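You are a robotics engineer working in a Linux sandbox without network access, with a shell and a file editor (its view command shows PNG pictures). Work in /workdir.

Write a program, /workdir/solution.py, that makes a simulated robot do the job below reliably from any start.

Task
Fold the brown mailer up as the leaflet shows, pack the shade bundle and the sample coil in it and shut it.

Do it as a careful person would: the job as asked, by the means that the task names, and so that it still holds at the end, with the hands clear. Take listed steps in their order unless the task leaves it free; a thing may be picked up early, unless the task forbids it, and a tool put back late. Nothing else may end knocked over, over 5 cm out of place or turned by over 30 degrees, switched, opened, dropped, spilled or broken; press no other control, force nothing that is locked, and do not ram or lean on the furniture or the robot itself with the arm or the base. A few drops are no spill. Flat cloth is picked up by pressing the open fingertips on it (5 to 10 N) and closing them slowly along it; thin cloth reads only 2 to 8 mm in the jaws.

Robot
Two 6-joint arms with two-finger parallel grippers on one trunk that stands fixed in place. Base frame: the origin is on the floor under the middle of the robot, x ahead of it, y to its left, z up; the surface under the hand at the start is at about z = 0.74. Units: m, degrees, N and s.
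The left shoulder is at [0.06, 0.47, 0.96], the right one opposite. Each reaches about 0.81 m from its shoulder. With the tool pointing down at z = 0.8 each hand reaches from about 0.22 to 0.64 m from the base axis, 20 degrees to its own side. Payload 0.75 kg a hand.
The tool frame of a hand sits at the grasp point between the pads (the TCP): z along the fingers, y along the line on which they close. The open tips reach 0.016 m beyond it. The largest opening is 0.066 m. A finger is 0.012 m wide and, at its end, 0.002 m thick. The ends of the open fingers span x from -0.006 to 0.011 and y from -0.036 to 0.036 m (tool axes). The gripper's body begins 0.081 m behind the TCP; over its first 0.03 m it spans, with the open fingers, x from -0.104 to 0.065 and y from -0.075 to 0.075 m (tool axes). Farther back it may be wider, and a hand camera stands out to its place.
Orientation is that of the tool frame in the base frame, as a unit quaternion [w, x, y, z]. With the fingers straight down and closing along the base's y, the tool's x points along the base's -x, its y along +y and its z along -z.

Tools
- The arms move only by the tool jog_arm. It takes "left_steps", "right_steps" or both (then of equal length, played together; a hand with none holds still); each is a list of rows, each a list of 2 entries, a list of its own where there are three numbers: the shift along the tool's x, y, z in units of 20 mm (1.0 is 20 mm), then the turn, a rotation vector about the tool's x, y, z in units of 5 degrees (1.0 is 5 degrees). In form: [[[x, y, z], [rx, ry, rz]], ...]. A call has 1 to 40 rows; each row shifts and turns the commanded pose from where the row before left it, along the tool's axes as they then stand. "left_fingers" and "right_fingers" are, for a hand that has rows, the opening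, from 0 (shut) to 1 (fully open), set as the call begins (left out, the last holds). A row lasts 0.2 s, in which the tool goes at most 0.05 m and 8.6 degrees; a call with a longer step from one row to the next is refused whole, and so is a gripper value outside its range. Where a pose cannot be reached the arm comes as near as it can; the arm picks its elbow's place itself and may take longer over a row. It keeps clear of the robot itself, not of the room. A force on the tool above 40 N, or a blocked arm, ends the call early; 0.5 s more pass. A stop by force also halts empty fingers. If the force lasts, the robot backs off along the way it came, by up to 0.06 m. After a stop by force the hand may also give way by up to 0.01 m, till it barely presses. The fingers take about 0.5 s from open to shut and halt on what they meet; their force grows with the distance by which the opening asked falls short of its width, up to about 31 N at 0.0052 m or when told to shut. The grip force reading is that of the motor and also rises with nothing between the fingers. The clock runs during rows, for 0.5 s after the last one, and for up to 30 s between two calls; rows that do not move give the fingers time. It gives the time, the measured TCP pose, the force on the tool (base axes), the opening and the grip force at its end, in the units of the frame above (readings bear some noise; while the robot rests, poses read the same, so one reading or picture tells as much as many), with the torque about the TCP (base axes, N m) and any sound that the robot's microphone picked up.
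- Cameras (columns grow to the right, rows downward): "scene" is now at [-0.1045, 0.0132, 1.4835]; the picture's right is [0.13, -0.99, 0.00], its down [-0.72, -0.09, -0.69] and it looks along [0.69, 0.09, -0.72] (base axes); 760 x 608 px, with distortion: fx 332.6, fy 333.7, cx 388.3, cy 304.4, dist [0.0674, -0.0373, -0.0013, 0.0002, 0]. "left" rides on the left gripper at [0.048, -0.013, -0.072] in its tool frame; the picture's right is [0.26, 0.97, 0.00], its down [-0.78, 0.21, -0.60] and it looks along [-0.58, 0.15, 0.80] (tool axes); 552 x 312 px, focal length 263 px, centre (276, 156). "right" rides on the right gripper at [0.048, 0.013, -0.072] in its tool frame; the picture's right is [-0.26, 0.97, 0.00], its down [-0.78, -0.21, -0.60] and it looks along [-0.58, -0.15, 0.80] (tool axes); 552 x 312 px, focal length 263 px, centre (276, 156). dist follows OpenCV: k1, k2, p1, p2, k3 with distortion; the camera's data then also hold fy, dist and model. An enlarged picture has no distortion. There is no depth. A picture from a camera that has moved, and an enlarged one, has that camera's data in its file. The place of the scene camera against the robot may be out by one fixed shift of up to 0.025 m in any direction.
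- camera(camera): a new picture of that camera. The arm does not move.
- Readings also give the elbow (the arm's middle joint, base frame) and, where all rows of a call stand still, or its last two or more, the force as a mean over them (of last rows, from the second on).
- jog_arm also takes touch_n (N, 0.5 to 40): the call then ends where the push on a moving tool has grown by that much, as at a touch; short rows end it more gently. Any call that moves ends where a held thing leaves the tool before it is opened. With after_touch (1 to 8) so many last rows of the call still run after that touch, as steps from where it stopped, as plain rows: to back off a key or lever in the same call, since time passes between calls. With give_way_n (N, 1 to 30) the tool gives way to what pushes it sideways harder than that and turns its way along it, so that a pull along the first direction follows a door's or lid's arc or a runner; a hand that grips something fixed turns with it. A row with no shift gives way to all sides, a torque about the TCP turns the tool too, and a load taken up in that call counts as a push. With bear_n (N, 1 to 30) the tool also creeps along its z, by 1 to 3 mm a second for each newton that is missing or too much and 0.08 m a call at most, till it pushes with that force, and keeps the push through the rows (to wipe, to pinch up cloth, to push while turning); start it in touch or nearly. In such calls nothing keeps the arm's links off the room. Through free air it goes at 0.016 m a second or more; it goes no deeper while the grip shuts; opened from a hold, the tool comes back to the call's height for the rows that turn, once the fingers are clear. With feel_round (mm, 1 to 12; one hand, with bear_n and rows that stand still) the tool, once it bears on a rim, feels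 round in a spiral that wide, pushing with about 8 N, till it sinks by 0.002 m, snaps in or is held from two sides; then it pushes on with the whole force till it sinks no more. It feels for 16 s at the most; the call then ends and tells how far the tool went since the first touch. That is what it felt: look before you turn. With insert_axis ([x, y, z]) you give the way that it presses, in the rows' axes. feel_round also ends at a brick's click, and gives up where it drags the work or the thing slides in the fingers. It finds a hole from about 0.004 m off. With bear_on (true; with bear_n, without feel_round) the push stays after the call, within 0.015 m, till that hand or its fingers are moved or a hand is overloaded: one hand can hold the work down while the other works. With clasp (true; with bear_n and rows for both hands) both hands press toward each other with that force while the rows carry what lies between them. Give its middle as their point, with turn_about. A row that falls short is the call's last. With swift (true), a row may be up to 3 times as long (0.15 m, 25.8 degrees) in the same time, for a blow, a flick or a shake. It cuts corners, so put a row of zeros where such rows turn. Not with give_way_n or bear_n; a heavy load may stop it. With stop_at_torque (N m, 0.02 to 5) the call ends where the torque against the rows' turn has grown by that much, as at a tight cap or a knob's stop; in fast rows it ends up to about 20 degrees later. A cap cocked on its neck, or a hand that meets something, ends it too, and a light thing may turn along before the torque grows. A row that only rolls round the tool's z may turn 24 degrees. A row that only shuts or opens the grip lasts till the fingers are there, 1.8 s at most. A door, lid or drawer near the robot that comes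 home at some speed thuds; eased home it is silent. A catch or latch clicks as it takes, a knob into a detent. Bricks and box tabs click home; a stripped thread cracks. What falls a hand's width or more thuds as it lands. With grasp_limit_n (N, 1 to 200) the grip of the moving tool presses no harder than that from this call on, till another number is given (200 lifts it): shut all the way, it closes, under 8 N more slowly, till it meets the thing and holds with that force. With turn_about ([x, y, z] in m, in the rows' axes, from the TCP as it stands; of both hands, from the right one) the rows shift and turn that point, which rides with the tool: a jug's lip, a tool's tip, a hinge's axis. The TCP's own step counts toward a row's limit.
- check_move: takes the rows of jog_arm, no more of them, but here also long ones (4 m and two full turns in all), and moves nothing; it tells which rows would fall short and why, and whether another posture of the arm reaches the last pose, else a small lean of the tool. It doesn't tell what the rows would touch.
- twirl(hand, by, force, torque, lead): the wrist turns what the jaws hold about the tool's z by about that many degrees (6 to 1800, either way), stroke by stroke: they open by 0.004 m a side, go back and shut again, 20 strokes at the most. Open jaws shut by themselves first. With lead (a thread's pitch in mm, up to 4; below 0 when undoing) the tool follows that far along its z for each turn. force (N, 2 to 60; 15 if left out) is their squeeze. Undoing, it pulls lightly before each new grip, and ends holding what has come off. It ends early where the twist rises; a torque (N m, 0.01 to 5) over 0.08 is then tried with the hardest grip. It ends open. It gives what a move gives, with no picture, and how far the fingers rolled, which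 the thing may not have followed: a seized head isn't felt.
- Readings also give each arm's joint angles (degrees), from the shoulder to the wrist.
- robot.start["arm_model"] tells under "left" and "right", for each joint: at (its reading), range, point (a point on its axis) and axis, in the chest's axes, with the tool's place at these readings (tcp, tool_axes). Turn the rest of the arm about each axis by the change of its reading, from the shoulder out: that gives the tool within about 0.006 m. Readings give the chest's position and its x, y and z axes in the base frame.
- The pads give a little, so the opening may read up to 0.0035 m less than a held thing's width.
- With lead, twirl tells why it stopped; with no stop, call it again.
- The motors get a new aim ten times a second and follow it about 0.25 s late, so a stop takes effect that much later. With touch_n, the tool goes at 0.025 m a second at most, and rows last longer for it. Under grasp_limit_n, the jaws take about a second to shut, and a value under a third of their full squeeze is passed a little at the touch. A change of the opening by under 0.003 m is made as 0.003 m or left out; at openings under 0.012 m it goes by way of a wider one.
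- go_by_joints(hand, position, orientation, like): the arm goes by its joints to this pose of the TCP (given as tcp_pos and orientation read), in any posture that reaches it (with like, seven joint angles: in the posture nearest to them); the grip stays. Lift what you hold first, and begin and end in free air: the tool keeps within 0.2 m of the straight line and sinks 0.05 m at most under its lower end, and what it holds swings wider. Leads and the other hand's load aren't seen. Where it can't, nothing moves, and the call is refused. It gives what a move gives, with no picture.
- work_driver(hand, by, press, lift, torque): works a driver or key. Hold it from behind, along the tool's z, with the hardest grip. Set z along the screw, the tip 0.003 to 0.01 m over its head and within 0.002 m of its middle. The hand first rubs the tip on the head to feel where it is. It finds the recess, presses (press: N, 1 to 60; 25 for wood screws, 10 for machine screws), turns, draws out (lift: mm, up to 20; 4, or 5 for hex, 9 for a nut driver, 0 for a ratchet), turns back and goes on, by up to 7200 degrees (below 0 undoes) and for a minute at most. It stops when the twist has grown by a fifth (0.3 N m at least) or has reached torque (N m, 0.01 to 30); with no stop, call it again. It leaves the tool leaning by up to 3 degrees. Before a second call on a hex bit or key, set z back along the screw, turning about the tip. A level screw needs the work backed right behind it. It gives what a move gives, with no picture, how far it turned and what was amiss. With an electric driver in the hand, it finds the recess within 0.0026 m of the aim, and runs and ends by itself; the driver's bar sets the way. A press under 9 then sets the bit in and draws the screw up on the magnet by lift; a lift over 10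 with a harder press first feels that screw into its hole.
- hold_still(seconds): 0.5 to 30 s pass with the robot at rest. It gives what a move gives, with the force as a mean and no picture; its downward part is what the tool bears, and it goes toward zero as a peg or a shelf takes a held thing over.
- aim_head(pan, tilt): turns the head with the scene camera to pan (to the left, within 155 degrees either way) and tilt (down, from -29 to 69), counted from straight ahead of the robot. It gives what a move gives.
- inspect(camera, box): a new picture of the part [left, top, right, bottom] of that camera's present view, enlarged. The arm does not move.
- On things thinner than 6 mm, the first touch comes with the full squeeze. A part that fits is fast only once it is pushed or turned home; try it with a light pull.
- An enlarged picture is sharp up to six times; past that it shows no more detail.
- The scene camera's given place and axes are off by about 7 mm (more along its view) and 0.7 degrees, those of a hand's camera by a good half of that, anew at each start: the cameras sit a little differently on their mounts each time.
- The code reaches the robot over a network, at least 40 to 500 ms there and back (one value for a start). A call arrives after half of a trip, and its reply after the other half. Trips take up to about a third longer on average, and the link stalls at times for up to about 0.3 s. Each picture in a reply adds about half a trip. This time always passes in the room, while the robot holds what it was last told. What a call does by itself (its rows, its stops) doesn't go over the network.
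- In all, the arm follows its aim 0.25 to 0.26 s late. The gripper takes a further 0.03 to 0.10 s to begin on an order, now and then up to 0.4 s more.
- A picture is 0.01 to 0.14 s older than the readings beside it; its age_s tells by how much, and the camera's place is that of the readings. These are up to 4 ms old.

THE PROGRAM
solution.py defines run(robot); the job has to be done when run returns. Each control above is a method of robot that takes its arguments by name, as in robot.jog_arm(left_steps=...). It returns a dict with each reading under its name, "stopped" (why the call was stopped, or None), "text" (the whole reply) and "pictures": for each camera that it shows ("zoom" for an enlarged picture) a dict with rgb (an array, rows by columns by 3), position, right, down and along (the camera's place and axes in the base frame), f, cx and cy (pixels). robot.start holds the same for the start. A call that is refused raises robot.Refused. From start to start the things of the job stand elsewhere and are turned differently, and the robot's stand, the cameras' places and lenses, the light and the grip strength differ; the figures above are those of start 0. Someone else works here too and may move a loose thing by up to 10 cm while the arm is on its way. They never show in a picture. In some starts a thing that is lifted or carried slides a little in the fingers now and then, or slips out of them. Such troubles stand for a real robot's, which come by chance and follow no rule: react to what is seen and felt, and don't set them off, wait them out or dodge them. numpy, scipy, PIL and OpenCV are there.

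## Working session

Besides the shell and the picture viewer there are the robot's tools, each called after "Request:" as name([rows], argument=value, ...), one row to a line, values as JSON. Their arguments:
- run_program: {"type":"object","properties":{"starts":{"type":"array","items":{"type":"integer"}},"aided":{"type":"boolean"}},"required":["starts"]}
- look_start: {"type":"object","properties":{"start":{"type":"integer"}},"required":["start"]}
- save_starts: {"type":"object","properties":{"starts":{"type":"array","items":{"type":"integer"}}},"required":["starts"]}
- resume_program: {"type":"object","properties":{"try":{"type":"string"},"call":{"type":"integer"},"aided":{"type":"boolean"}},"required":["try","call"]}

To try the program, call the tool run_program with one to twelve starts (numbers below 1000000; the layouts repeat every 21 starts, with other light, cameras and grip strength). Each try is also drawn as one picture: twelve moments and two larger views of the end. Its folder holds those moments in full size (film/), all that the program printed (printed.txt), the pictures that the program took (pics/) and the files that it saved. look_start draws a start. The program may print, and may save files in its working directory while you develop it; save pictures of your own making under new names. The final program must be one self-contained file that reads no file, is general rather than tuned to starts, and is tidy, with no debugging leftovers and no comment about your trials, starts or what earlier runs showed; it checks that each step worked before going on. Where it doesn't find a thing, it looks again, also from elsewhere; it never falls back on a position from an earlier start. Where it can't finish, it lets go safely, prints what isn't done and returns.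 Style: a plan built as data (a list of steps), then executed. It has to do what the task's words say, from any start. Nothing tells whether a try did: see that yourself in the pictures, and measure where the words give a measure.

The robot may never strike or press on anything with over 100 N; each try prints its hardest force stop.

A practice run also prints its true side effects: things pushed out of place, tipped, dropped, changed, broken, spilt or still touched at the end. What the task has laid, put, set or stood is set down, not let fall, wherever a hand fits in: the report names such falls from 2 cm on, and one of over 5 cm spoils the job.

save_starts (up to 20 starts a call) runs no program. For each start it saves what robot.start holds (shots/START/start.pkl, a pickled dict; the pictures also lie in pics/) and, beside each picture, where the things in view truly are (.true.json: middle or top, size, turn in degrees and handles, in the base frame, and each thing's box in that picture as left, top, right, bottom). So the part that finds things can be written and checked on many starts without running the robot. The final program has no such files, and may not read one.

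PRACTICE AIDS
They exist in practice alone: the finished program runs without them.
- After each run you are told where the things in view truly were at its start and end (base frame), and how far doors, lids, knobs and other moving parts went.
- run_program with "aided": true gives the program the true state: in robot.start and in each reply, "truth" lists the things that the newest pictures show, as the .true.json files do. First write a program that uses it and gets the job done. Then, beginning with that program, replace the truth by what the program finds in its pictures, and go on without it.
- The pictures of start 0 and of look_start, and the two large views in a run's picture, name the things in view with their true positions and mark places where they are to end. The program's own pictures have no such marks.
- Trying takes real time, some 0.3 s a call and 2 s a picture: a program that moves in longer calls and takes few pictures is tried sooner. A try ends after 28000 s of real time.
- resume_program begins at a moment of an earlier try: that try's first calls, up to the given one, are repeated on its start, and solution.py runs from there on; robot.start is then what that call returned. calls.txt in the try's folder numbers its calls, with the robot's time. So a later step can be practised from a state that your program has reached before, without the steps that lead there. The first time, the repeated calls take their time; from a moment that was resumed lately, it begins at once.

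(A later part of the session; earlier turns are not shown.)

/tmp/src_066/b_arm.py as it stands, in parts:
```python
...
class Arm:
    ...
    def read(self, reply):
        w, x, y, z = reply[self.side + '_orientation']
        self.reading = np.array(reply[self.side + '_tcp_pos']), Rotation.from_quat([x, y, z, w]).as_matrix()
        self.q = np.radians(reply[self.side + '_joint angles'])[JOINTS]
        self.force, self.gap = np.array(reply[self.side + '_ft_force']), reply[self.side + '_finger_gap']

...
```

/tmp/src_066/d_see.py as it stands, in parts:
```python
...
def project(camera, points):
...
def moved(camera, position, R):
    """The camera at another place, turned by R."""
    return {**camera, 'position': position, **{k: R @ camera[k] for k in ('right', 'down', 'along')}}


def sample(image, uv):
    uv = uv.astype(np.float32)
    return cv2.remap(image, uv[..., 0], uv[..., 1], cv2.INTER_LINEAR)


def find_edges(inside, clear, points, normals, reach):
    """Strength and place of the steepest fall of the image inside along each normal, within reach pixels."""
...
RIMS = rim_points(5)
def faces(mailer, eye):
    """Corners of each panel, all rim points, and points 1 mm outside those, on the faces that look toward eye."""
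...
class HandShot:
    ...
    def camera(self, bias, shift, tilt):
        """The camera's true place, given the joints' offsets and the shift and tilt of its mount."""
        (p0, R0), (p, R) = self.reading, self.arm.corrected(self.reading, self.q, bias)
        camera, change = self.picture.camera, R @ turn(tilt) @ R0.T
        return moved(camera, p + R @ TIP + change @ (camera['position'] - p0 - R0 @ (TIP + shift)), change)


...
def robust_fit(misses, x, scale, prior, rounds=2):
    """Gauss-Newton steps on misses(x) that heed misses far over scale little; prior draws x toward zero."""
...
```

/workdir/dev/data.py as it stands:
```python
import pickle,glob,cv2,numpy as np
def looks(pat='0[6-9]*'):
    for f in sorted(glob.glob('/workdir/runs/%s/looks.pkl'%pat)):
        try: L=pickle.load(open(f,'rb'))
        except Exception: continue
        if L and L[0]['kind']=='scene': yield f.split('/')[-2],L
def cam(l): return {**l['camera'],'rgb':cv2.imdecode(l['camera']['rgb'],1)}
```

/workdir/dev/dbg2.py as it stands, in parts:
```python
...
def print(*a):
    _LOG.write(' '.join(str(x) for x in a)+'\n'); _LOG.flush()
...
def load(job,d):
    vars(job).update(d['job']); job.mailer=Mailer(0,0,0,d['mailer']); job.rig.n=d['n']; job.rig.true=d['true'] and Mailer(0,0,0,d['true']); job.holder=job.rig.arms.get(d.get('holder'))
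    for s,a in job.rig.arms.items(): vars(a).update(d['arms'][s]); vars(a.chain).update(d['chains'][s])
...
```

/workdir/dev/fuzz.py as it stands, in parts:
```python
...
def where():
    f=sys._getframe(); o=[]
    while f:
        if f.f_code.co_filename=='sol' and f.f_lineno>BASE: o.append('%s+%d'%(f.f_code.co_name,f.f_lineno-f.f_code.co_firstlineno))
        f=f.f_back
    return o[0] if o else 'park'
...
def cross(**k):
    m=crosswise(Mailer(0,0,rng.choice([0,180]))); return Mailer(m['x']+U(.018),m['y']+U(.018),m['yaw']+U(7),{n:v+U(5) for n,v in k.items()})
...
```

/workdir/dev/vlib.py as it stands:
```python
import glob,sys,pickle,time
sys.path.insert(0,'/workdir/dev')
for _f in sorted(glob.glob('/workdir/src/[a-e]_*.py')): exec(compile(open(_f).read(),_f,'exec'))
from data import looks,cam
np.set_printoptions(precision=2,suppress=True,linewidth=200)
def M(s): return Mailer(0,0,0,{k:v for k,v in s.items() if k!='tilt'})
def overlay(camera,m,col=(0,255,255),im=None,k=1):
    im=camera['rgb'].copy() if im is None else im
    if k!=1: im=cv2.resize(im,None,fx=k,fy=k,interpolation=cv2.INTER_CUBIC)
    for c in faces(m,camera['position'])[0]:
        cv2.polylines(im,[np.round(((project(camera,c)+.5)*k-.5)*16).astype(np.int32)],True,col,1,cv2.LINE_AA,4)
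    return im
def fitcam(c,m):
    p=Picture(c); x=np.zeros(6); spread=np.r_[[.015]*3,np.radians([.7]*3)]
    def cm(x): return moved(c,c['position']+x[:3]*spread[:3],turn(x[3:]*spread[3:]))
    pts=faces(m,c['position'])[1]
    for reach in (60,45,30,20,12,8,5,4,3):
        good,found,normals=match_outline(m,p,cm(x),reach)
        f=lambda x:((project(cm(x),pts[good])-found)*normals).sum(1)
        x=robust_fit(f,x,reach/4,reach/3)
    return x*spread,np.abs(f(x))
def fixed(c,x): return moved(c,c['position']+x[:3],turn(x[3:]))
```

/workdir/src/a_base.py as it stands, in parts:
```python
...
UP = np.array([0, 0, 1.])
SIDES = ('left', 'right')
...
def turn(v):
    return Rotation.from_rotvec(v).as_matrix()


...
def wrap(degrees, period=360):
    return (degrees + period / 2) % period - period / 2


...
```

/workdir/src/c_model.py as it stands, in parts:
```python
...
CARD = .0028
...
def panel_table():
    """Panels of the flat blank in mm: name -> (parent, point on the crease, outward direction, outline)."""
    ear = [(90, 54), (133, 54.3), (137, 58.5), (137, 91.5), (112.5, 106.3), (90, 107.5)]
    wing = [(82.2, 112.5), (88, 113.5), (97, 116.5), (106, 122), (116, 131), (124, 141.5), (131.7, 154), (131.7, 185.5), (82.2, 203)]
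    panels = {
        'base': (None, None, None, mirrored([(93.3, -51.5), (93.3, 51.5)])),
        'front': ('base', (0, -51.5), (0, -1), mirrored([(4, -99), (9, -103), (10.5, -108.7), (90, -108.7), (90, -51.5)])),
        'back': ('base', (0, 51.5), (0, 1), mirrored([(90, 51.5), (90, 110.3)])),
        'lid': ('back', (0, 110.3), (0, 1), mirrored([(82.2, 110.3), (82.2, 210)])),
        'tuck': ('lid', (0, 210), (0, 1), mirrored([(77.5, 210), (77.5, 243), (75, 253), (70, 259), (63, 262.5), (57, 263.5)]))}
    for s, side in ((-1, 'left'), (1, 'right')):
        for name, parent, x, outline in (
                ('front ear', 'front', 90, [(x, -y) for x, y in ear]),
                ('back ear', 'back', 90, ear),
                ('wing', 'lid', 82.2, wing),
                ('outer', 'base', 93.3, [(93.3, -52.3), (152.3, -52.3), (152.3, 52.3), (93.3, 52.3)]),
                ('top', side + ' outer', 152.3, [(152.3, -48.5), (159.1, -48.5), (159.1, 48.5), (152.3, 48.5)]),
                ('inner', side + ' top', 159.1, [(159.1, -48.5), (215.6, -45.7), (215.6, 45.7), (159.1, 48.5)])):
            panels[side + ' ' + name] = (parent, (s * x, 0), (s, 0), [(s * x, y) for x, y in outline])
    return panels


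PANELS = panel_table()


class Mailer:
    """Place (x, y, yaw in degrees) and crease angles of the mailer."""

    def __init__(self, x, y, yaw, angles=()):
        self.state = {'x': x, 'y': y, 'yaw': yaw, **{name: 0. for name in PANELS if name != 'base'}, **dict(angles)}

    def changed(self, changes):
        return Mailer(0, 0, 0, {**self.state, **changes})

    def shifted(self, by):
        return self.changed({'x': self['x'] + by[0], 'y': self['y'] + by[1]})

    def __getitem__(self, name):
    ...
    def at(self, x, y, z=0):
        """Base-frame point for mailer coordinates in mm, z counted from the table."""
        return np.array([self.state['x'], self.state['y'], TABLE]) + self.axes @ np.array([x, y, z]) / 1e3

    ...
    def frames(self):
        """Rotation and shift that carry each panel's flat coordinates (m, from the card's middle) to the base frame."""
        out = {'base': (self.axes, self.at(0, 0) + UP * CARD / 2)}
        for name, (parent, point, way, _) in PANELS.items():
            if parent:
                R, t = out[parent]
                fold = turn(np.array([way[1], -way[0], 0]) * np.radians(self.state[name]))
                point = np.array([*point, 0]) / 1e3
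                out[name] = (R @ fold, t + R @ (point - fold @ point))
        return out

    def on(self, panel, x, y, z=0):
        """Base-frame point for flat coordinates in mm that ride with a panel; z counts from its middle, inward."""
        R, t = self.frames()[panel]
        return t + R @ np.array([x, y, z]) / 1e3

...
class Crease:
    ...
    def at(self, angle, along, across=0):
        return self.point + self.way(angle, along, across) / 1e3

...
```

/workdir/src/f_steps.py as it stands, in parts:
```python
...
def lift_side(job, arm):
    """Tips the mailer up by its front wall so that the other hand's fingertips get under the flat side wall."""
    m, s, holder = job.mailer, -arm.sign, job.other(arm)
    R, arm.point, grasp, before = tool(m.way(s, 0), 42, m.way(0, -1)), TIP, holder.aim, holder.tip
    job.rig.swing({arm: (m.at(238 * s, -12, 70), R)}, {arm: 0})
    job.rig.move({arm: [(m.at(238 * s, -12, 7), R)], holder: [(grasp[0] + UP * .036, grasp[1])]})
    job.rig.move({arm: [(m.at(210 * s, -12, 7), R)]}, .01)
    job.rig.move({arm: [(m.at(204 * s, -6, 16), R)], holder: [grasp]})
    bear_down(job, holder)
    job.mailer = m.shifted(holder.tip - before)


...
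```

View /tmp/m.png

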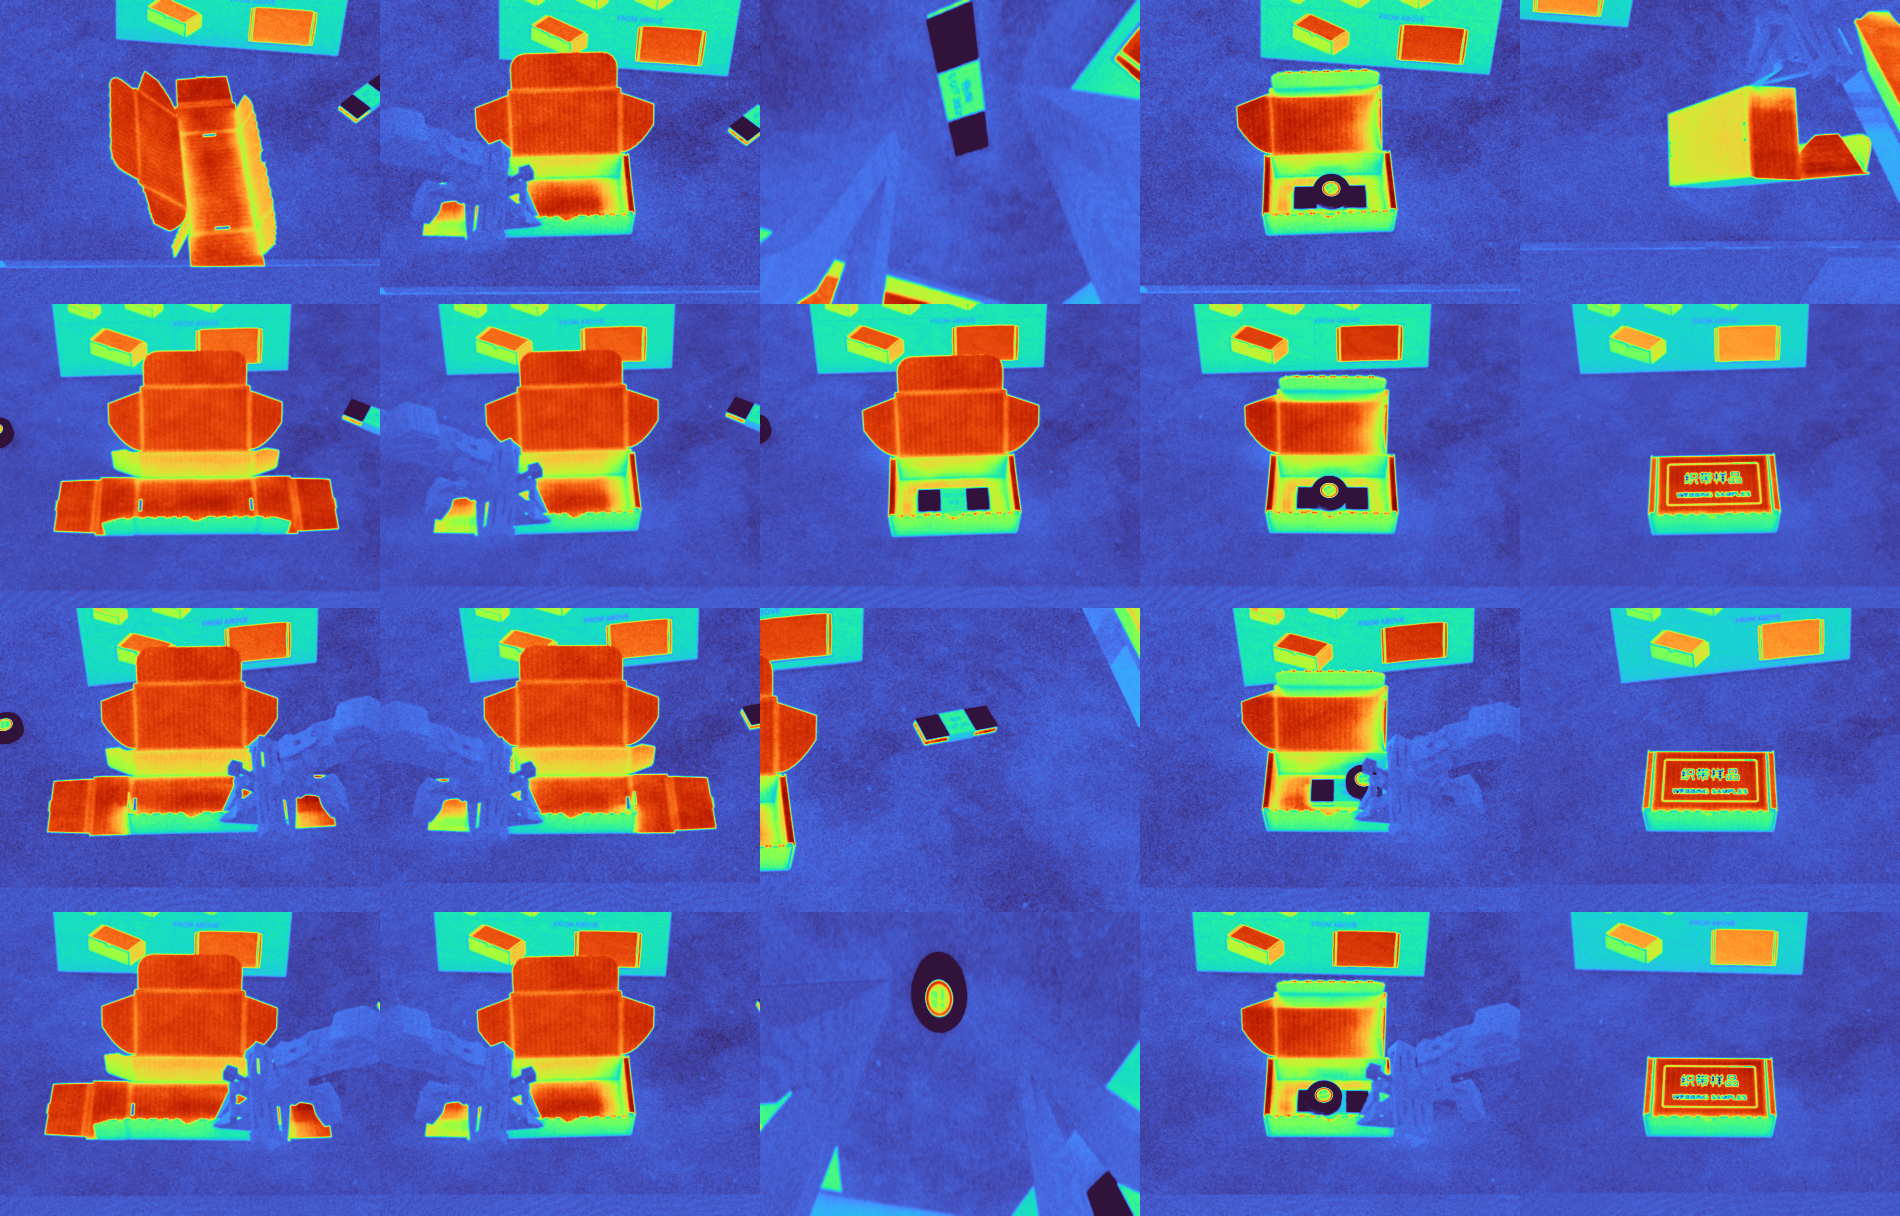

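```bash
cd /workdir && python3 - <<'E'
import re
s=open('src/c_model.py').read()
old=s[s.index("        out = {'base': (self.axes"):s.index("    def on(self")]
new='''        out = {'base': (self.axes, self.at(0, 0) + UP * CARD / 2)}
        for name, point, fold in zip(FLAPS, HINGES, turn(HINGE_AXES * np.radians([[self[name]] for name in FLAPS]))):
            R, t = out[PANELS[name][0]]
            out[name] = (R @ fold, t + R @ (point - fold @ point))
        return out

'''
s=s.replace(old,new)
s=s.replace("PANELS = panel_table()\n","""PANELS = panel_table()
FLAPS = [name for name in PANELS if name != 'base']
HINGES = np.array([(*PANELS[name][1], 0) for name in FLAPS]) / 1e3
HINGE_AXES = np.cross([(*PANELS[name][2], 0) for name in FLAPS], UP)
""")
s=s.replace("**{name: 0. for name in PANELS if name != 'base'}","**dict.fromkeys(FLAPS, 0.)")
s=s.replace("""    def shifted(self, by):
        return self.changed({'x': self['x'] + by[0], 'y': self['y'] + by[1]})
""","""    def plus(self, names, steps):
        return self.changed({name: self[name] + step for name, step in zip(names, steps)})
""")
open('src/c_model.py','w').write(s)
s=open('src/f_steps.py').read()
s=s.replace("m.shifted(holder.tip - before)","m.plus('xy', holder.tip - before)")
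open('src/f_steps.py','w').write(s)
E
cat > dev/vis.py <<'E'
PLACE = ['x', 'y', 'yaw']
ANGLES = {'front': (0, 100), 'back': (0, 100), 'lid': (-60, 90), 'tuck': (-20, 110), 'ear': (-50, 100), 'wing': (-30, 110),
          'outer': (0, 90), 'top': (0, 90), 'inner': (0, 100)}
SIDE_WALLS = [(0, 0, 0), (15, 0, 0), (30, 5, 5), (20, 20, 20), (45, 15, 15), (35, 30, 45), (50, 40, 67), (65, 20, 30), (70, 45, 45),
              (70, 55, 85), (88, 50, 50), (88, 55, 95), (90, 79, 101), (90, 88, 91)]


class View(Picture):
    """A scene picture, prepared for comparing the mailer's shape with it."""

    def __init__(self, camera):
        super().__init__(camera)
        grey = np.percentile(self.warm[self.light > .7], 20)
        card = (self.warm > grey + .36) & (self.rgb[..., 0] > 1.1 * self.rgb[..., 1])
        brown = self.rgb[..., 0] - np.exp(grey) * self.rgb[..., 2]
        self.brown = (brown / np.percentile(brown[card], 80)).astype(np.float32)
        self.clear[cv2.dilate((self.brown < -.25).astype(np.uint8), np.ones((5, 5))) > 0] = 0
        stand = project(camera, np.array([(.175, 1, .84), (.175, -1, .84), (0, -1, .84), (0, 1, .84)]))
        cv2.fillPoly(self.clear, [stand.astype(np.int32)], 0)
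        self.small = {**camera, **{k: camera[k] / 3 for k in ('f', 'cx', 'cy')}, 'rgb': camera['rgb'][::3, ::3]}
        self.target, self.weight = (card * (1 + np.minimum(self.brown, 1)))[::3, ::3].copy(), self.clear[::3, ::3].copy()

    def misfit(self, mailer):
        """Area in small pixels in which the picture differs from what the mailer would look like."""
        return float(np.vdot(np.minimum((paint(mailer, self.small) - self.target) ** 2, 1), self.weight))


def paint(mailer, camera, values=None):
    """The panels drawn from far to near, each with its value, or else with 1 plus the shade of its slope."""
    image, frames = np.zeros(camera['rgb'].shape[:2], np.float32), list(mailer.frames().values())
    corners = [rim[0] @ R.T + t for rim, (R, t) in zip(RIMS.values(), frames)]
    for k in np.argsort([-(c.max(0) + c.min(0)) @ camera['along'] for c in corners]):
        normal = frames[k][0][:, 2] * np.sign((camera['position'] - corners[k][0]) @ frames[k][0][:, 2])
        value = np.interp(normal[2], (-.4, .55), (1.38, 2)) if values is None else values[k]
        outline = project(camera, corners[k] + normal * CARD / 2)
        cv2.fillPoly(image, [np.round(outline * 8).astype(np.int32)], value, shift=3)
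    return image


def alternatives(mailer):
    """Groups of changes to a mailer's angles that are worth trying."""
    for name in FLAPS:
        low, high = ANGLES[name.split()[-1]]
        yield [{name: angle} for angle in range(low, high + 1, 10)]
    yield [{'back': back, 'lid': lid} for back in (0, 20, 40, 60, 75, 90) for lid in (-40, -20, 0) if back + lid >= 0]
    yield [{'lid': lid, 'tuck': tuck} for lid in range(-40, 91, 13) for tuck in (0, 60, 90)]
    for side in SIDES:
        yield [dict(zip((side + ' outer', side + ' top', side + ' inner'), angles)) for angles in SIDE_WALLS]


def settle(mailer, cost):
    """Shifts and turns the mailer in ever smaller steps while that lowers the cost."""
    lowest = cost(mailer)
    for size in (8, 4, 2, 1):
        for _ in range(8):
            trials = [mailer.plus(PLACE, step) for step in np.r_[np.eye(3), -np.eye(3)] * size * [.002, .002, 1]]
            costs = [cost(trial) for trial in trials]
            if min(costs) >= lowest:
                break
            mailer, lowest = trials[np.argmin(costs)], min(costs)
    return mailer


def search(expected, view):
    def cost(m):
        return view.misfit(m) + sum(min(abs(m[name] - expected[name]) * JUMP, CAP) for name in FLAPS)
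    mailer = expected
    for _ in range(2):
        mailer = before = settle(mailer, cost)
        for group in alternatives(mailer):
            mailer = min([mailer] + [mailer.changed(change) for change in group], key=cost)
        if mailer is before:
            break
    return mailer
JUMP,CAP=1.,30

OWNERS = np.concatenate([[k + 1] * len(rim[1]) for k, rim in enumerate(RIMS.values())])


def match_edges(mailer, view, camera, reach):
    """Which rim points of the mailer should show as edges and do so, where they are found, and their normals."""
    _, points, beyond = faces(mailer, camera['position'])
    uv = project(camera, points)
    normals = project(camera, beyond) - uv
    normals /= np.linalg.norm(normals, axis=1)[:, None] + 1e-9
    probes = np.round(uv[:, None] + normals[:, None] * np.array([[-2.5], [2.5]]))
    inner, outer = sample(paint(mailer, camera), probes).T
    own = sample(paint(mailer, camera, range(1, len(PANELS) + 1)), probes)[:, 0] == OWNERS
    strength, found = find_edges(view.brown, view.clear, uv, normals * np.sign(inner - outer + 1e-6)[:, None], reach)
    good = own & (np.abs(inner - outer) > .2) & (strength > .12)
    return good, found[good], normals[good]


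def refine(mailer, view):
    names, spread, x = PLACE + FLAPS, np.r_[.005, .005, 2, [6] * len(FLAPS)], np.zeros(3 + len(FLAPS))

    def misses(x):
        points = faces(mailer.plus(names, x * spread), view.camera['position'])[1][good]
        return ((project(view.camera, points) - found) * normals).sum(1)
    for reach in (10, 7, 5, 3):
        good, found, normals = match_edges(mailer.plus(names, x * spread), view, view.camera, reach)
        x = robust_fit(misses, x, reach / 4, PRIOR, 1)
    return mailer.plus(names, x * spread)
PRIOR=2
E
cat > dev/vt.py <<'E'
exec(open('/workdir/dev/vlib.py').read()); exec(open('/workdir/dev/vis.py').read())
SH=lambda n:''.join(w[0] for w in n.split()) if ' ' in n else n
def cams(L):
    l=[l for l in L if l['kind']=='look'][0]; c=cam(l); m=M(l['true']); v=View(c)
    x=np.zeros(6); spread=np.r_[[.015]*3,np.radians([.7]*3)]
    def cm(x): return moved(c,c['position']+x[:3]*spread[:3],turn(x[3:]*spread[3:]))
    pts=faces(m,c['position'])[1]
    for reach in (60,45,30,20,12,8,5,4,3):
        good,found,normals=match_edges(m,v,cm(x),reach)
        f=lambda x:((project(cm(x),pts[good])-found)*normals).sum(1)
        x=robust_fit(f,x,reach/4,reach/3)
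    return x*spread,np.abs(f(x))
def err(m,t,lim=5):
    return '%5.1f %5.1f %5.1f '%((m['x']-t['x'])*1e3,(m['y']-t['y'])*1e3,wrap(m['yaw']-t['yaw']))+' '.join('%s %.0f/%.0f'%(SH(n),m[n],t[n]) for n in FLAPS if abs(m[n]-t[n])>lim)
if __name__=='__main__':
  for name,L in looks(sys.argv[1]):
    x,mis=cams(L); print(name,x[:3]*1e3,np.degrees(x[3:]),np.percentile(mis,[50,90]))
    for i,l in enumerate(L):
        if l['kind']!='look': continue
        v=View(fixed(cam(l),x)); t=M(l['true']); t0=time.time()
        a=search(M(l['guess']),v); b=refine(a,v)
        print(i,l['step'][:22].ljust(22),'%4.0f %4.0f %.1fs'%(v.misfit(t),v.misfit(b),time.time()-t0),err(b,t),'|',err(a,t,11)[18:])
E
export OMP_NUM_THREADS=1; python3 dev/vt.py 085_start14
```

```text
085_start14 [10.34  6.66 19.13] [-0.89  0.14  0.82] [0.3  0.98]
2 calibrate the arms     2164 2183 0.6s   0.6  -0.0  -0.1  | 
7 lay the blank crosswis  984 1016 0.7s   1.9   0.4   0.4  | 
8 lay the blank crosswis  921  956 0.7s   1.1   0.5  -0.0 tuck -6/0 | 
9 lay the blank crosswis  894  910 0.8s   0.6   0.8  -0.2 tuck -8/0 | 
10 fold up the front wall 1079 1047 0.8s   2.2  -0.0   0.0 tuck -7/0 | 
11 lift the back wall     1178 1044 0.8s   1.7   0.8   0.1 rbe -5/0 | 
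12 fold up the back wall  1214 1021 0.8s   2.0   0.7  -0.5  | 
13 turn the mailer to fac 2646 2469 0.8s   1.3   0.7   0.1 lid -46/-38 tuck -5/1 lbe -42/-36 lw -5/0 | lid -50/-38
14 fold in the left front 2567 2437 0.8s   1.8   0.5   0.1 lid -45/-38 tuck -5/1 lbe -42/-36 | lid -50/-38
15 fold in the left front 2594 2456 0.7s  -0.1   1.0  -0.2 lid -44/-38 tuck -5/1 | lid -50/-38
16 fold in the left back  2439 2349 0.8s   0.9   0.1   0.2 tuck -7/1 lfe 91/72 lw -6/0 rw -11/0 | lfe 91/72 rw -20/0
17 fold in the right fron 2519 2351 0.8s   1.4   0.0   0.3 tuck 19/1 rw 10/0 | lid -50/-38 tuck 20/1
18 fold in the right fron 2640 2556 0.7s   0.8  -0.0   0.3 tuck -10/1 lw -12/0 | tuck -10/1 lw -20/0
19 fold in the right fron 2580 2416 0.7s   0.9   0.2   0.4 tuck -10/1 lw 24/0 | tuck -10/1 lw 30/0
20 fold in the right back 2534 2463 0.5s   1.0   0.5   0.2 tuck -7/1 lw -6/0 rfe 88/70 | tuck -10/1 rfe 88/70
21 set the back wall upri 2502 2433 0.5s   0.2  -0.2   0.5 tuck 16/1 | lid -50/-38 tuck 20/1 rw -10/1
22 roll the right side wa 2466 2328 0.7s   1.6   0.1   0.5 lid -45/-38 tuck -10/1 lw -13/0 rw 10/1 rt 73/81 | lid -50/-38 lw -20/0
23 lock the right side wa 2359 2277 0.6s   1.9  -0.2   0.3 tuck -17/1 rt 82/89 | lid -50/-38 tuck -10/1
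24 roll the left side wal 2542 2348 0.8s   2.1  -0.3   0.3 tuck -17/1 rt 82/89 | lid -50/-38 tuck -10/1
25 roll the left side wal 2489 2493 0.8s  -0.3   0.1   0.1 lid -44/-38 tuck -10/1 rw -5/1 | lid -50/-38 rw -10/1
26 roll the left side wal 2388 2298 0.7s   1.6   1.3  -0.3 tuck -19/1 lt 71/80 rw -5/1 | lid -50/-38 tuck -10/1 rw -10/1
27 lock the left side wal 2277 2208 0.7s   1.8   1.5  -0.3 tuck -19/1 rw -5/1 | lid -50/-38 tuck -10/1 rw -10/1
28 pack the bundle        2370 2197 0.8s   2.3   1.2   0.0 lid -48/-38 tuck 18/1 rt 82/89 | lid -60/-38 tuck 20/1
31 pack the bundle        3147 2982 0.8s   1.7   1.1   0.2 lid -51/-39 tuck 17/1 rt 82/89 | lid -60/-39
34 pack the coil          2545 2321 0.7s   2.6   1.0   0.2 lid -51/-39 tuck 16/1 lt 81/88 rt 82/89 | lid -60/-39
35 fold the tuck flap     2613 2477 0.7s   1.9   0.8   0.7 tuck -20/1 lw -9/0 ri 80/90 | tuck -20/1 lw -20/0
36 fold the tuck flap     2805 2741 0.8s   1.1   1.3   0.1 lw -9/0 rt 81/89 | lw -20/0
37 fold the right wing    2665 2659 0.8s   1.8   0.3   0.3 lw -9/0 rt 82/89 | lw -20/0
38 crease the right wing  2562 2441 0.7s   1.6   0.7   0.3 lo 95/90 rt 82/89 | 
39 crease the right wing  2645 2609 0.8s   1.7   0.9   0.1 lw -12/0 lo 95/90 rw 110/99 rt 82/89 | lw -20/0
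40 fold the left wing     2786 2720 0.8s   1.5   1.3  -0.0 lw 20/0 rw 110/99 rt 82/89 | lw 20/0
41 fold the left wing     2671 2643 0.8s   1.6   1.8   0.2 lw -7/0 rw 110/99 | 
42 fold the left wing     2624 2531 0.6s   2.4   1.0   0.2 lt 82/88 rw 110/99 | 
43 crease the left wing   2591 2585 0.7s   1.9   1.0   0.3 rw 110/99 | 
44 shut the lid           2777 2665 0.8s   2.4   0.7   0.1 lid -48/-43 rw 110/99 rt 82/89 | 
45 shut the lid           2472 2329 0.8s   1.9   0.3   0.5 front 78/89 | 
```

```bash
cd /workdir && cat > dev/vo.py <<'E'
"""vo.py RUN idx... : truth (cyan) and fit (red) overlays"""
__name__='x'; exec(open('/workdir/dev/vt.py').read())
name,L=next(looks(sys.argv[1])); x,_=cams(L); ims=[]
for i in map(int,sys.argv[2:]):
    l=L[i]; c=fixed(cam(l),x); v=View(c); t=M(l['true']); k=3 if len(sys.argv)<4 else 2
    im=overlay(c,t,k=k); uv=project(c,np.vstack(faces(t,c['position'])[0]))*k
    lo=np.maximum(uv.min(0)-30,0).astype(int); hi=(uv.max(0)+30).astype(int)
    ims.append(im[lo[1]:hi[1],lo[0]:hi[0],::-1]); print({k:v for k,v in l['true'].items() if abs(v)>.3})
h=max(i.shape[0] for i in ims); cv2.imwrite('/tmp/m.png',np.hstack([np.pad(i,((0,h-i.shape[0]),(0,0),(0,0))) for i in ims]))
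E
python3 dev/vo.py 085_start14 28
```

```text
{'x': 0.359, 'yaw': np.float64(-90.0), 'front': 89.1, 'back': 89.3, 'lid': -38.4, 'tuck': 1.0, 'left front ear': 89.4, 'left back ear': 89.4, 'left outer': 89.5, 'left top': 88.5, 'left inner': 90.8, 'right front ear': 89.4, 'right back ear': 89.4, 'right wing': 1.1, 'right outer': 89.5, 'right top': 89.3, 'right inner': 90.0}
```

View /tmp/m.png

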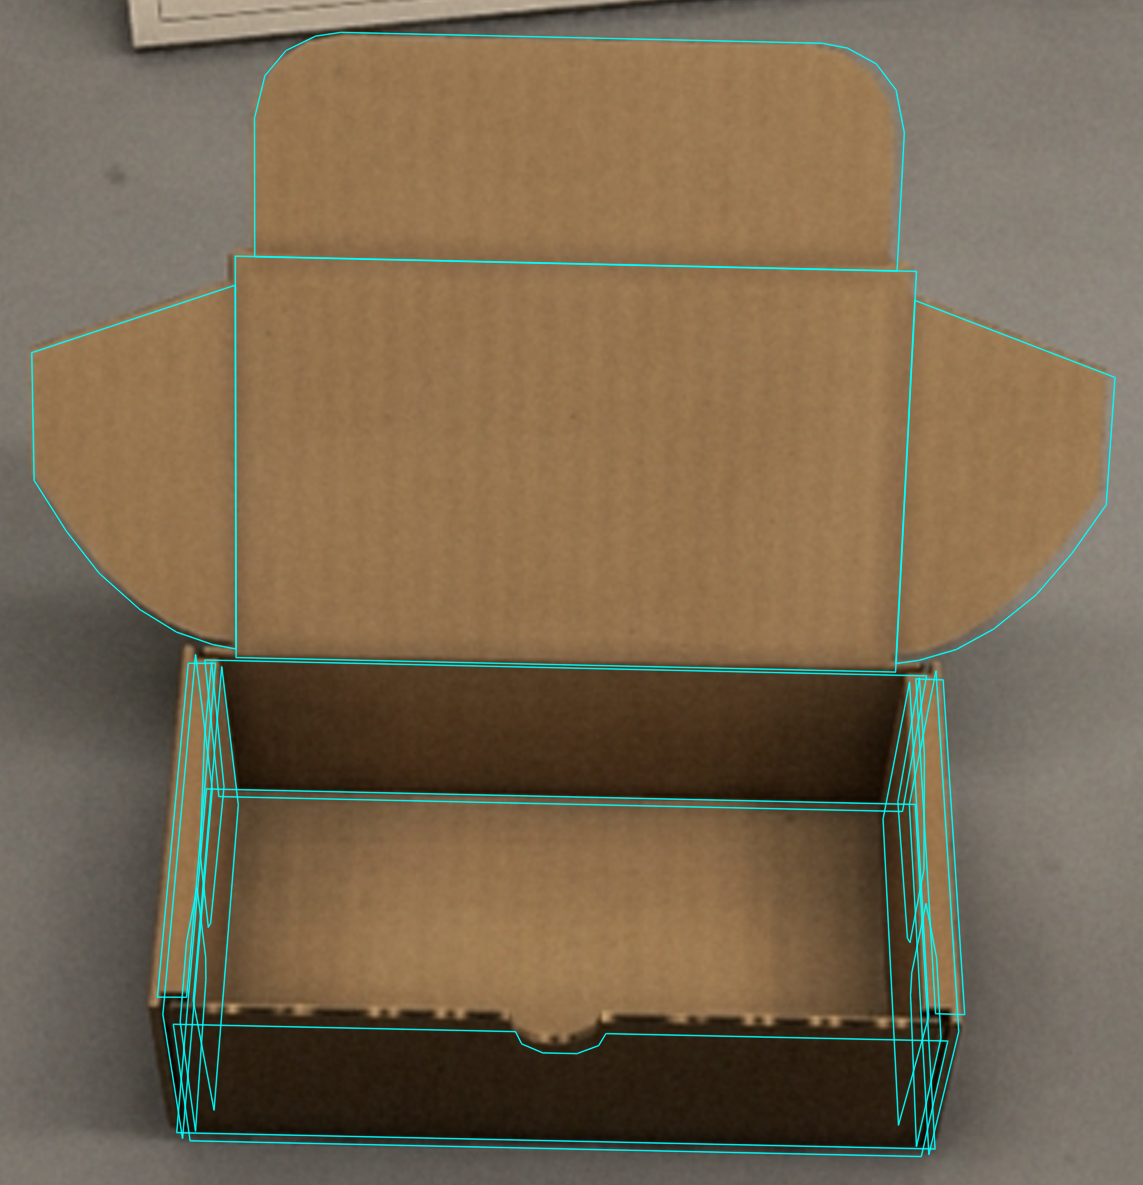

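```bash
cd /workdir && cat > /tmp/v.py <<'E'
__name__='x'; exec(open('/workdir/dev/vt.py').read())
acc=[[] for _ in OWNERS]; flat=np.vstack([r[1] for r in RIMS.values()])*1e3; nrm=np.vstack([r[2] for r in RIMS.values()])*1e3
for name,L in looks():
  ls=[l for l in L if l['kind']=='look' and abs(l['true']['front'])<1]
  for l in (ls[0],ls[-1]):
    x,_=cams([l]); c=fixed(cam(l),x); m=M(l['true']); v=View(c)
    good,found,normals=match_edges(m,v,c,4); _,p,b=faces(m,c['position']); uv=project(c,p); px=((project(c,b)-uv)[good]*normals).sum(1)
    r=((found-uv[good])*normals).sum(1)/px; vis=((b-p)*(c['position']-p)).sum(1)[good]>0
    for k,e,s in zip(np.where(good)[0],r,vis): acc[k].append((e,s))
seg={}
for k,a in enumerate(acc):
    key=(list(PANELS)[OWNERS[k]-1].replace('left ','').replace('right ','').replace('front ear','ear').replace('back ear','ear'),abs(round(nrm[k,0],2)),round(nrm[k,1]*np.sign(flat[k,1]),2))
    seg.setdefault(key,[]).extend(a)
for k,a in seg.items():
    a=np.array(a).reshape(-1,2)
    if len(a)>10: print(k,len(a),'hidden cut %.2f  visible cut %.2f'%(np.median(a[a[:,1]==0,0]),np.median(a[a[:,1]==1,0])))
E
OMP_NUM_THREADS=1 python3 /tmp/v.py 2>&1 | grep -v -i warn; python3 -c "
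import json;print([ (t['name'],t.get('size'),t.get('centre'),t.get('pivot')) for t in json.load(open('/workdir/shots/2/pics/000_scene.true.json'))])" 2>/dev/null || ls shots/2/pics
```

```text
('base', np.float64(0.0), np.float64(1.0)) 68 hidden cut -0.37  visible cut -0.15
('front', np.float64(0.62), np.float64(0.78)) 76 hidden cut -0.12  visible cut 0.73
('front', np.float64(0.97), np.float64(0.25)) 76 hidden cut -0.46  visible cut 0.73
('front', np.float64(0.0), np.float64(1.0)) 1269 hidden cut 0.60  visible cut 1.12
('back', np.float64(1.0), np.float64(0.0)) 52 hidden cut -0.12  visible cut 1.15
('back', np.float64(0.0), np.float64(1.0)) 78 hidden cut -0.13  visible cut -0.28
('lid', np.float64(1.0), np.float64(0.0)) 120 hidden cut 0.44  visible cut 1.07
('lid', np.float64(0.0), np.float64(1.0)) 74 hidden cut -0.04  visible cut 0.09
('tuck', np.float64(1.0), np.float64(0.0)) 501 hidden cut 0.01  visible cut -0.07
('tuck', np.float64(0.97), np.float64(0.24)) 137 hidden cut -0.75  visible cut -1.07
('tuck', np.float64(0.77), np.float64(0.64)) 133 hidden cut -1.72  visible cut -1.99
('tuck', np.float64(0.45), np.float64(0.89)) 134 hidden cut -2.00  visible cut -2.16
('tuck', np.float64(0.16), np.float64(0.99)) 68 hidden cut -1.95  visible cut -2.23
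('tuck', np.float64(0.0), np.float64(1.0)) 791 hidden cut -1.62  visible cut -1.94
('ear', np.float64(0.01), np.float64(-1.0)) 143 hidden cut -1.09  visible cut -0.98
('ear', np.float64(0.72), np.float64(-0.69)) 135 hidden cut -0.34  visible cut -0.10
('ear', np.float64(1.0), np.float64(-0.0)) 858 hidden cut -0.07  visible cut 0.10
('ear', np.float64(0.52), np.float64(0.86)) 811 hidden cut 0.13  visible cut 0.19
('ear', np.float64(0.05), np.float64(1.0)) 736 hidden cut 0.41  visible cut 0.26
('wing', np.float64(0.17), np.float64(-0.99)) 55 hidden cut -0.99  visible cut -1.04
('wing', np.float64(0.32), np.float64(-0.95)) 152 hidden cut -0.16  visible cut -0.11
('wing', np.float64(0.52), np.float64(-0.85)) 152 hidden cut -0.31  visible cut -0.28
('wing', np.float64(0.67), np.float64(-0.74)) 227 hidden cut -0.73  visible cut -0.60
('wing', np.float64(0.8), np.float64(-0.61)) 222 hidden cut -0.88  visible cut -0.82
('wing', np.float64(0.85), np.float64(-0.52)) 213 hidden cut -0.45  visible cut -0.49
('wing', np.float64(1.0), np.float64(-0.0)) 424 hidden cut 0.22  visible cut 0.02
('wing', np.float64(0.33), np.float64(0.94)) 802 hidden cut 0.02  visible cut -0.30
('outer', np.float64(0.0), np.float64(1.0)) 528 hidden cut 0.27  visible cut 0.53
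('outer', np.float64(1.0), np.float64(0.0)) 111 hidden cut 0.00  visible cut 0.79
('top', np.float64(0.0), np.float64(1.0)) 109 hidden cut -0.06  visible cut 0.14
('inner', np.float64(0.05), np.float64(1.0)) 1137 hidden cut -0.02  visible cut 0.02
('inner', np.float64(1.0), np.float64(0.0)) 890 hidden cut 0.03  visible cut -0.12
000_left.json
000_left.png
000_left.true.json
000_right.json
000_right.png
000_right.true.json
000_scene.json
000_scene.png
000_scene.true.json
```

```bash
cd /workdir && python3 - <<'E'
s=open('src/c_model.py').read()
s=s.replace("ear = [(90, 54), (133, 54.3), (137, 58.5), (137, 91.5), (112.5, 106.3), (90, 107.5)]","ear = [(90, 55), (133.3, 55.2), (137, 58.8), (137, 91.6), (112.5, 106.6), (90, 107.9)]")
s=s.replace("wing = [(82.2, 112.5), (88, 113.5), (97, 116.5), (106, 122), (116, 131), (124, 141.5), (131.7, 154), (131.7, 185.5), (82.2, 203)]","wing = [(82.2, 113.6), (88, 114), (97, 116.7), (105.7, 122.3), (115.3, 131.5), (123.4, 141.9), (131.8, 154.6), (131.8, 185.3), (82.2, 202.9)]")
s=s.replace("(10.5, -108.7), (90, -108.7)","(10.5, -109.5), (90, -109.5)")
s=s.replace("(77.5, 243), (75, 253), (70, 259), (63, 262.5), (57, 263.5)","(77.5, 242), (74, 252), (68.6, 257.6), (62.4, 260.5), (56, 261.7)")
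s=s.replace("[(93.3, -52.3), (152.3, -52.3), (152.3, 52.3), (93.3, 52.3)]","[(93.3, -52.6), (152.3, -52.6), (152.3, 52.6), (93.3, 52.6)]")
open('src/c_model.py','w').write(s)
E
OMP_NUM_THREADS=1 python3 /tmp/v.py 2>&1 | grep -v -i warn | sed 's/np.float64//g' | awk '$7>0.3||$7<-0.3'
cat > dev/vis.py <<'E'
PLACE = ['x', 'y', 'yaw']
ANGLES = {'front': (0, 100), 'back': (0, 100), 'lid': (-60, 90), 'tuck': (-20, 110), 'ear': (-50, 100), 'wing': (-30, 110),
          'outer': (0, 90), 'top': (0, 90), 'inner': (0, 100)}
SIDE_WALLS = [(0, 0, 0), (15, 0, 0), (30, 5, 5), (20, 20, 20), (45, 15, 15), (35, 30, 45), (50, 40, 67), (65, 20, 30), (70, 45, 45),
              (70, 55, 85), (88, 50, 50), (88, 55, 95), (90, 79, 101), (90, 88, 91)]


class View(Picture):
    """A scene picture, prepared for comparing the mailer's shape with it."""

    def __init__(self, camera):
        super().__init__(camera)
        grey = np.percentile(self.warm[self.light > .7], 20)
        card = (self.warm > grey + .36) & (self.rgb[..., 0] > 1.1 * self.rgb[..., 1])
        brown = self.rgb[..., 0] - np.exp(grey) * self.rgb[..., 2]
        self.brown = (brown / np.percentile(brown[card], 80)).astype(np.float32)
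        self.clear[cv2.dilate((self.brown < -.25).astype(np.uint8), np.ones((5, 5))) > 0] = 0
        stand = project(camera, np.array([(.175, 1, .84), (.175, -1, .84), (0, -1, .84), (0, 1, .84)]))
        cv2.fillPoly(self.clear, [stand.astype(np.int32)], 0)
        self.small = {**camera, **{k: camera[k] / 3 for k in ('f', 'cx', 'cy')}, 'rgb': camera['rgb'][::3, ::3]}
        self.target = cv2.dilate(card * (1 + np.minimum(self.brown, 1)), np.ones((3, 3)))[::3, ::3].copy()
        self.weight = self.clear[::3, ::3].copy()

    def misfit(self, mailer):
        """Area in small pixels in which the picture differs from what the mailer would look like."""
        return float(np.vdot(np.minimum((paint(mailer, self.small) - self.target) ** 2, 1), self.weight))


def shade(slope):
    return np.interp(slope, (-.4, .55), (1.38, 2))


def paint(mailer, camera, values=None):
    """The panels drawn from far to near, each with its value, or else with 1 plus the shade of its slope."""
    image, frames = np.zeros(camera['rgb'].shape[:2], np.float32), list(mailer.frames().values())
    corners = [rim[0] @ R.T + t for rim, (R, t) in zip(RIMS.values(), frames)]
    for k in np.argsort([-(c.max(0) + c.min(0)) @ camera['along'] for c in corners]):
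        normal = frames[k][0][:, 2] * np.sign((camera['position'] - corners[k][0]) @ frames[k][0][:, 2])
        value = shade(normal[2]) if values is None else values[k]
        outline = project(camera, corners[k] + normal * CARD / 2)
        cv2.fillPoly(image, [np.round(outline * 8).astype(np.int32)], value, shift=3)
    return image


def alternatives(mailer):
    """Groups of changes to a mailer's angles that are worth trying."""
    for name in FLAPS:
        low, high = ANGLES[name.split()[-1]]
        yield [{name: angle} for angle in range(low, high + 1, 10)]
    yield [{'back': back, 'lid': lid} for back in (0, 20, 40, 60, 75, 90) for lid in (-40, -20, 0) if back + lid >= 0]
    yield [{'lid': lid, 'tuck': tuck} for lid in range(-40, 91, 13) for tuck in (0, 60, 90)]
    for side in SIDES:
        yield [dict(zip((side + ' outer', side + ' top', side + ' inner'), angles)) for angles in SIDE_WALLS]


def settle(mailer, cost):
    """Shifts and turns the mailer in ever smaller steps while that lowers the cost."""
    lowest = cost(mailer)
    for size in (8, 4, 2, 1):
        for _ in range(8):
            trials = [mailer.plus(PLACE, step) for step in np.r_[np.eye(3), -np.eye(3)] * size * [.002, .002, 1]]
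            costs = [cost(trial) for trial in trials]
            if min(costs) >= lowest:
                break
            mailer, lowest = trials[np.argmin(costs)], min(costs)
    return mailer


def search(expected, view):
    def cost(m):
        return view.misfit(m) + sum(min(abs(m[name] - expected[name]) * JUMP, CAP) for name in FLAPS)
    mailer = expected
    for _ in range(2):
        mailer = before = settle(mailer, cost)
        for group in alternatives(mailer):
            mailer = min([mailer] + [mailer.changed(change) for change in group], key=cost)
        if mailer is before:
            break
    return mailer
JUMP,CAP=5.,60

OWNERS = np.concatenate([[k + 1] * len(rim[1]) for k, rim in enumerate(RIMS.values())])


def match_edges(mailer, view, camera, reach):
    """Which rim points of the mailer should show as edges and do so, where they are found, and their normals."""
    _, points, beyond = faces(mailer, camera['position'])
    uv = project(camera, points)
    normals = project(camera, beyond) - uv
    normals /= np.linalg.norm(normals, axis=1)[:, None] + 1e-9
    probes = np.round(uv[:, None] + normals[:, None] * np.array([[-2.5], [2.5]]))
    inner, outer = sample(paint(mailer, camera), probes).T
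    own = sample(paint(mailer, camera, range(1, len(PANELS) + 1)), probes)[:, 0] == OWNERS
    strength, found = find_edges(view.brown, view.clear, uv, normals * np.sign(inner - outer + 1e-6)[:, None], reach)
    good = own & (np.abs(inner - outer) > .2) & (strength > .12)
    return good, found[good], normals[good]


def refine(mailer, view):
    spread = np.r_[.005, .005, 2, [np.clip(abs(mailer[name]) / 6, 1.5, 6) for name in FLAPS]]
    names, x = PLACE + FLAPS, np.zeros(len(spread))

    def misses(x):
        points = faces(mailer.plus(names, x * spread), view.camera['position'])[1][good]
        return ((project(view.camera, points) - found) * normals).sum(1)
    for reach in (10, 7, 5, 3):
        good, found, normals = match_edges(mailer.plus(names, x * spread), view, view.camera, reach)
        x = robust_fit(misses, x, reach / 4, PRIOR, 1)
    return mailer.plus(names, x * spread)
PRIOR=3
E
sed -i 's/l=\[l for l in L if l\[.kind.\]==.look.\]\[0\]/l=[l for l in L if l["kind"]=="look" and abs(l["true"]["front"])<1][-1]/' dev/vt.py
export OMP_NUM_THREADS=1; python3 dev/vt.py 085_start14
```

```text
('base', (0.0), (1.0)) 124 hidden cut -0.34  visible cut -0.24
('back', (0.0), (1.0)) 104 hidden cut -0.31  visible cut -0.16
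('lid', (1.0), (0.0)) 185 hidden cut 0.33  visible cut 0.89
('wing', (0.29), (-0.96)) 152 hidden cut 0.31  visible cut 0.29
('outer', (0.0), (1.0)) 1127 hidden cut -0.51  visible cut -0.59
085_start14 [ 4.64 -1.24 15.  ] [-0.49 -0.28  1.06] [0.18 0.94]
2 calibrate the arms     2633 2586 0.4s  -0.3  -0.3   0.1  | 
7 lay the blank crosswis 1211 1199 0.5s   0.2   0.1   0.6  | 
8 lay the blank crosswis 1193 1206 0.5s   0.5  -0.3   0.2  | 
9 lay the blank crosswis 1090 1090 0.8s  -0.1  -0.0   0.0  | 
10 fold up the front wall 1352 1402 0.6s   0.7  -0.5   0.2 lfe 0/-14 | lfe 0/-14
11 lift the back wall     1471 1387 0.8s   0.1  -0.2   0.4  | 
12 fold up the back wall  1546 1444 0.8s   0.5  -0.2  -0.2  | 
13 turn the mailer to fac 3381 3340 0.8s   0.4  -0.1   0.2  | 
14 fold in the left front 3249 3239 0.3s   0.7  -0.2   0.2  | 
15 fold in the left front 3283 3237 0.5s  -0.6  -0.1  -0.1  | 
16 fold in the left back  3119 3133 0.5s   0.4  -0.7   0.2 lfe 91/72 | lfe 91/72
17 fold in the right fron 3184 3129 0.5s   0.6  -0.7   0.2  | 
18 fold in the right fron 3327 3277 0.5s   0.1  -0.8   0.3  | 
19 fold in the right fron 3211 3199 0.3s   0.5  -0.5   0.3  | 
20 fold in the right back 3252 3217 0.5s  -0.1  -0.3   0.2 rfe 88/70 | rfe 88/70
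21 set the back wall upri 3138 3173 0.5s  -0.0  -0.5   0.3  | 
22 roll the right side wa 3176 3162 0.5s   0.7  -0.8   0.2  | 
23 lock the right side wa 3146 3145 0.5s   0.3  -1.0   0.1  | 
24 roll the left side wal 3168 3140 0.3s   1.1  -0.8   0.2  | 
25 roll the left side wal 3258 3274 0.3s  -0.5  -0.2   0.1  | 
26 roll the left side wal 3198 3243 0.3s  -0.2   0.4  -0.2  | 
27 lock the left side wal 3162 3170 0.2s  -0.5   0.5  -0.2  | 
28 pack the bundle        3084 3074 0.5s   1.4   0.2   0.0  | 
31 pack the bundle        3805 3816 0.4s   0.6   0.2   0.2  | 
34 pack the coil          3207 3182 0.5s   1.7   0.2   0.2  | 
35 fold the tuck flap     3373 3335 0.2s   1.2   0.1   0.4  | 
36 fold the tuck flap     3538 3590 0.5s   0.2  -0.1   0.1 rw 1/-6 | 
37 fold the right wing    3577 3573 0.5s   1.1  -0.7  -0.0  | 
38 crease the right wing  3356 3304 0.4s   0.6  -0.4   0.2  | 
39 crease the right wing  3500 3488 0.2s   0.9  -0.6  -0.1  | 
40 fold the left wing     3565 3550 0.4s   0.7  -0.6   0.2  | 
41 fold the left wing     3578 3602 0.2s   0.7   0.5   0.1  | 
42 fold the left wing     3472 3453 0.5s   1.3  -0.4   0.1  | 
43 crease the left wing   3441 3419 0.2s   0.7   0.1   0.0  | 
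44 shut the lid           3606 3474 0.5s   1.5  -0.8  -0.0  | 
45 shut the lid           3125 3112 0.5s   0.8  -0.7   0.4  | 
```

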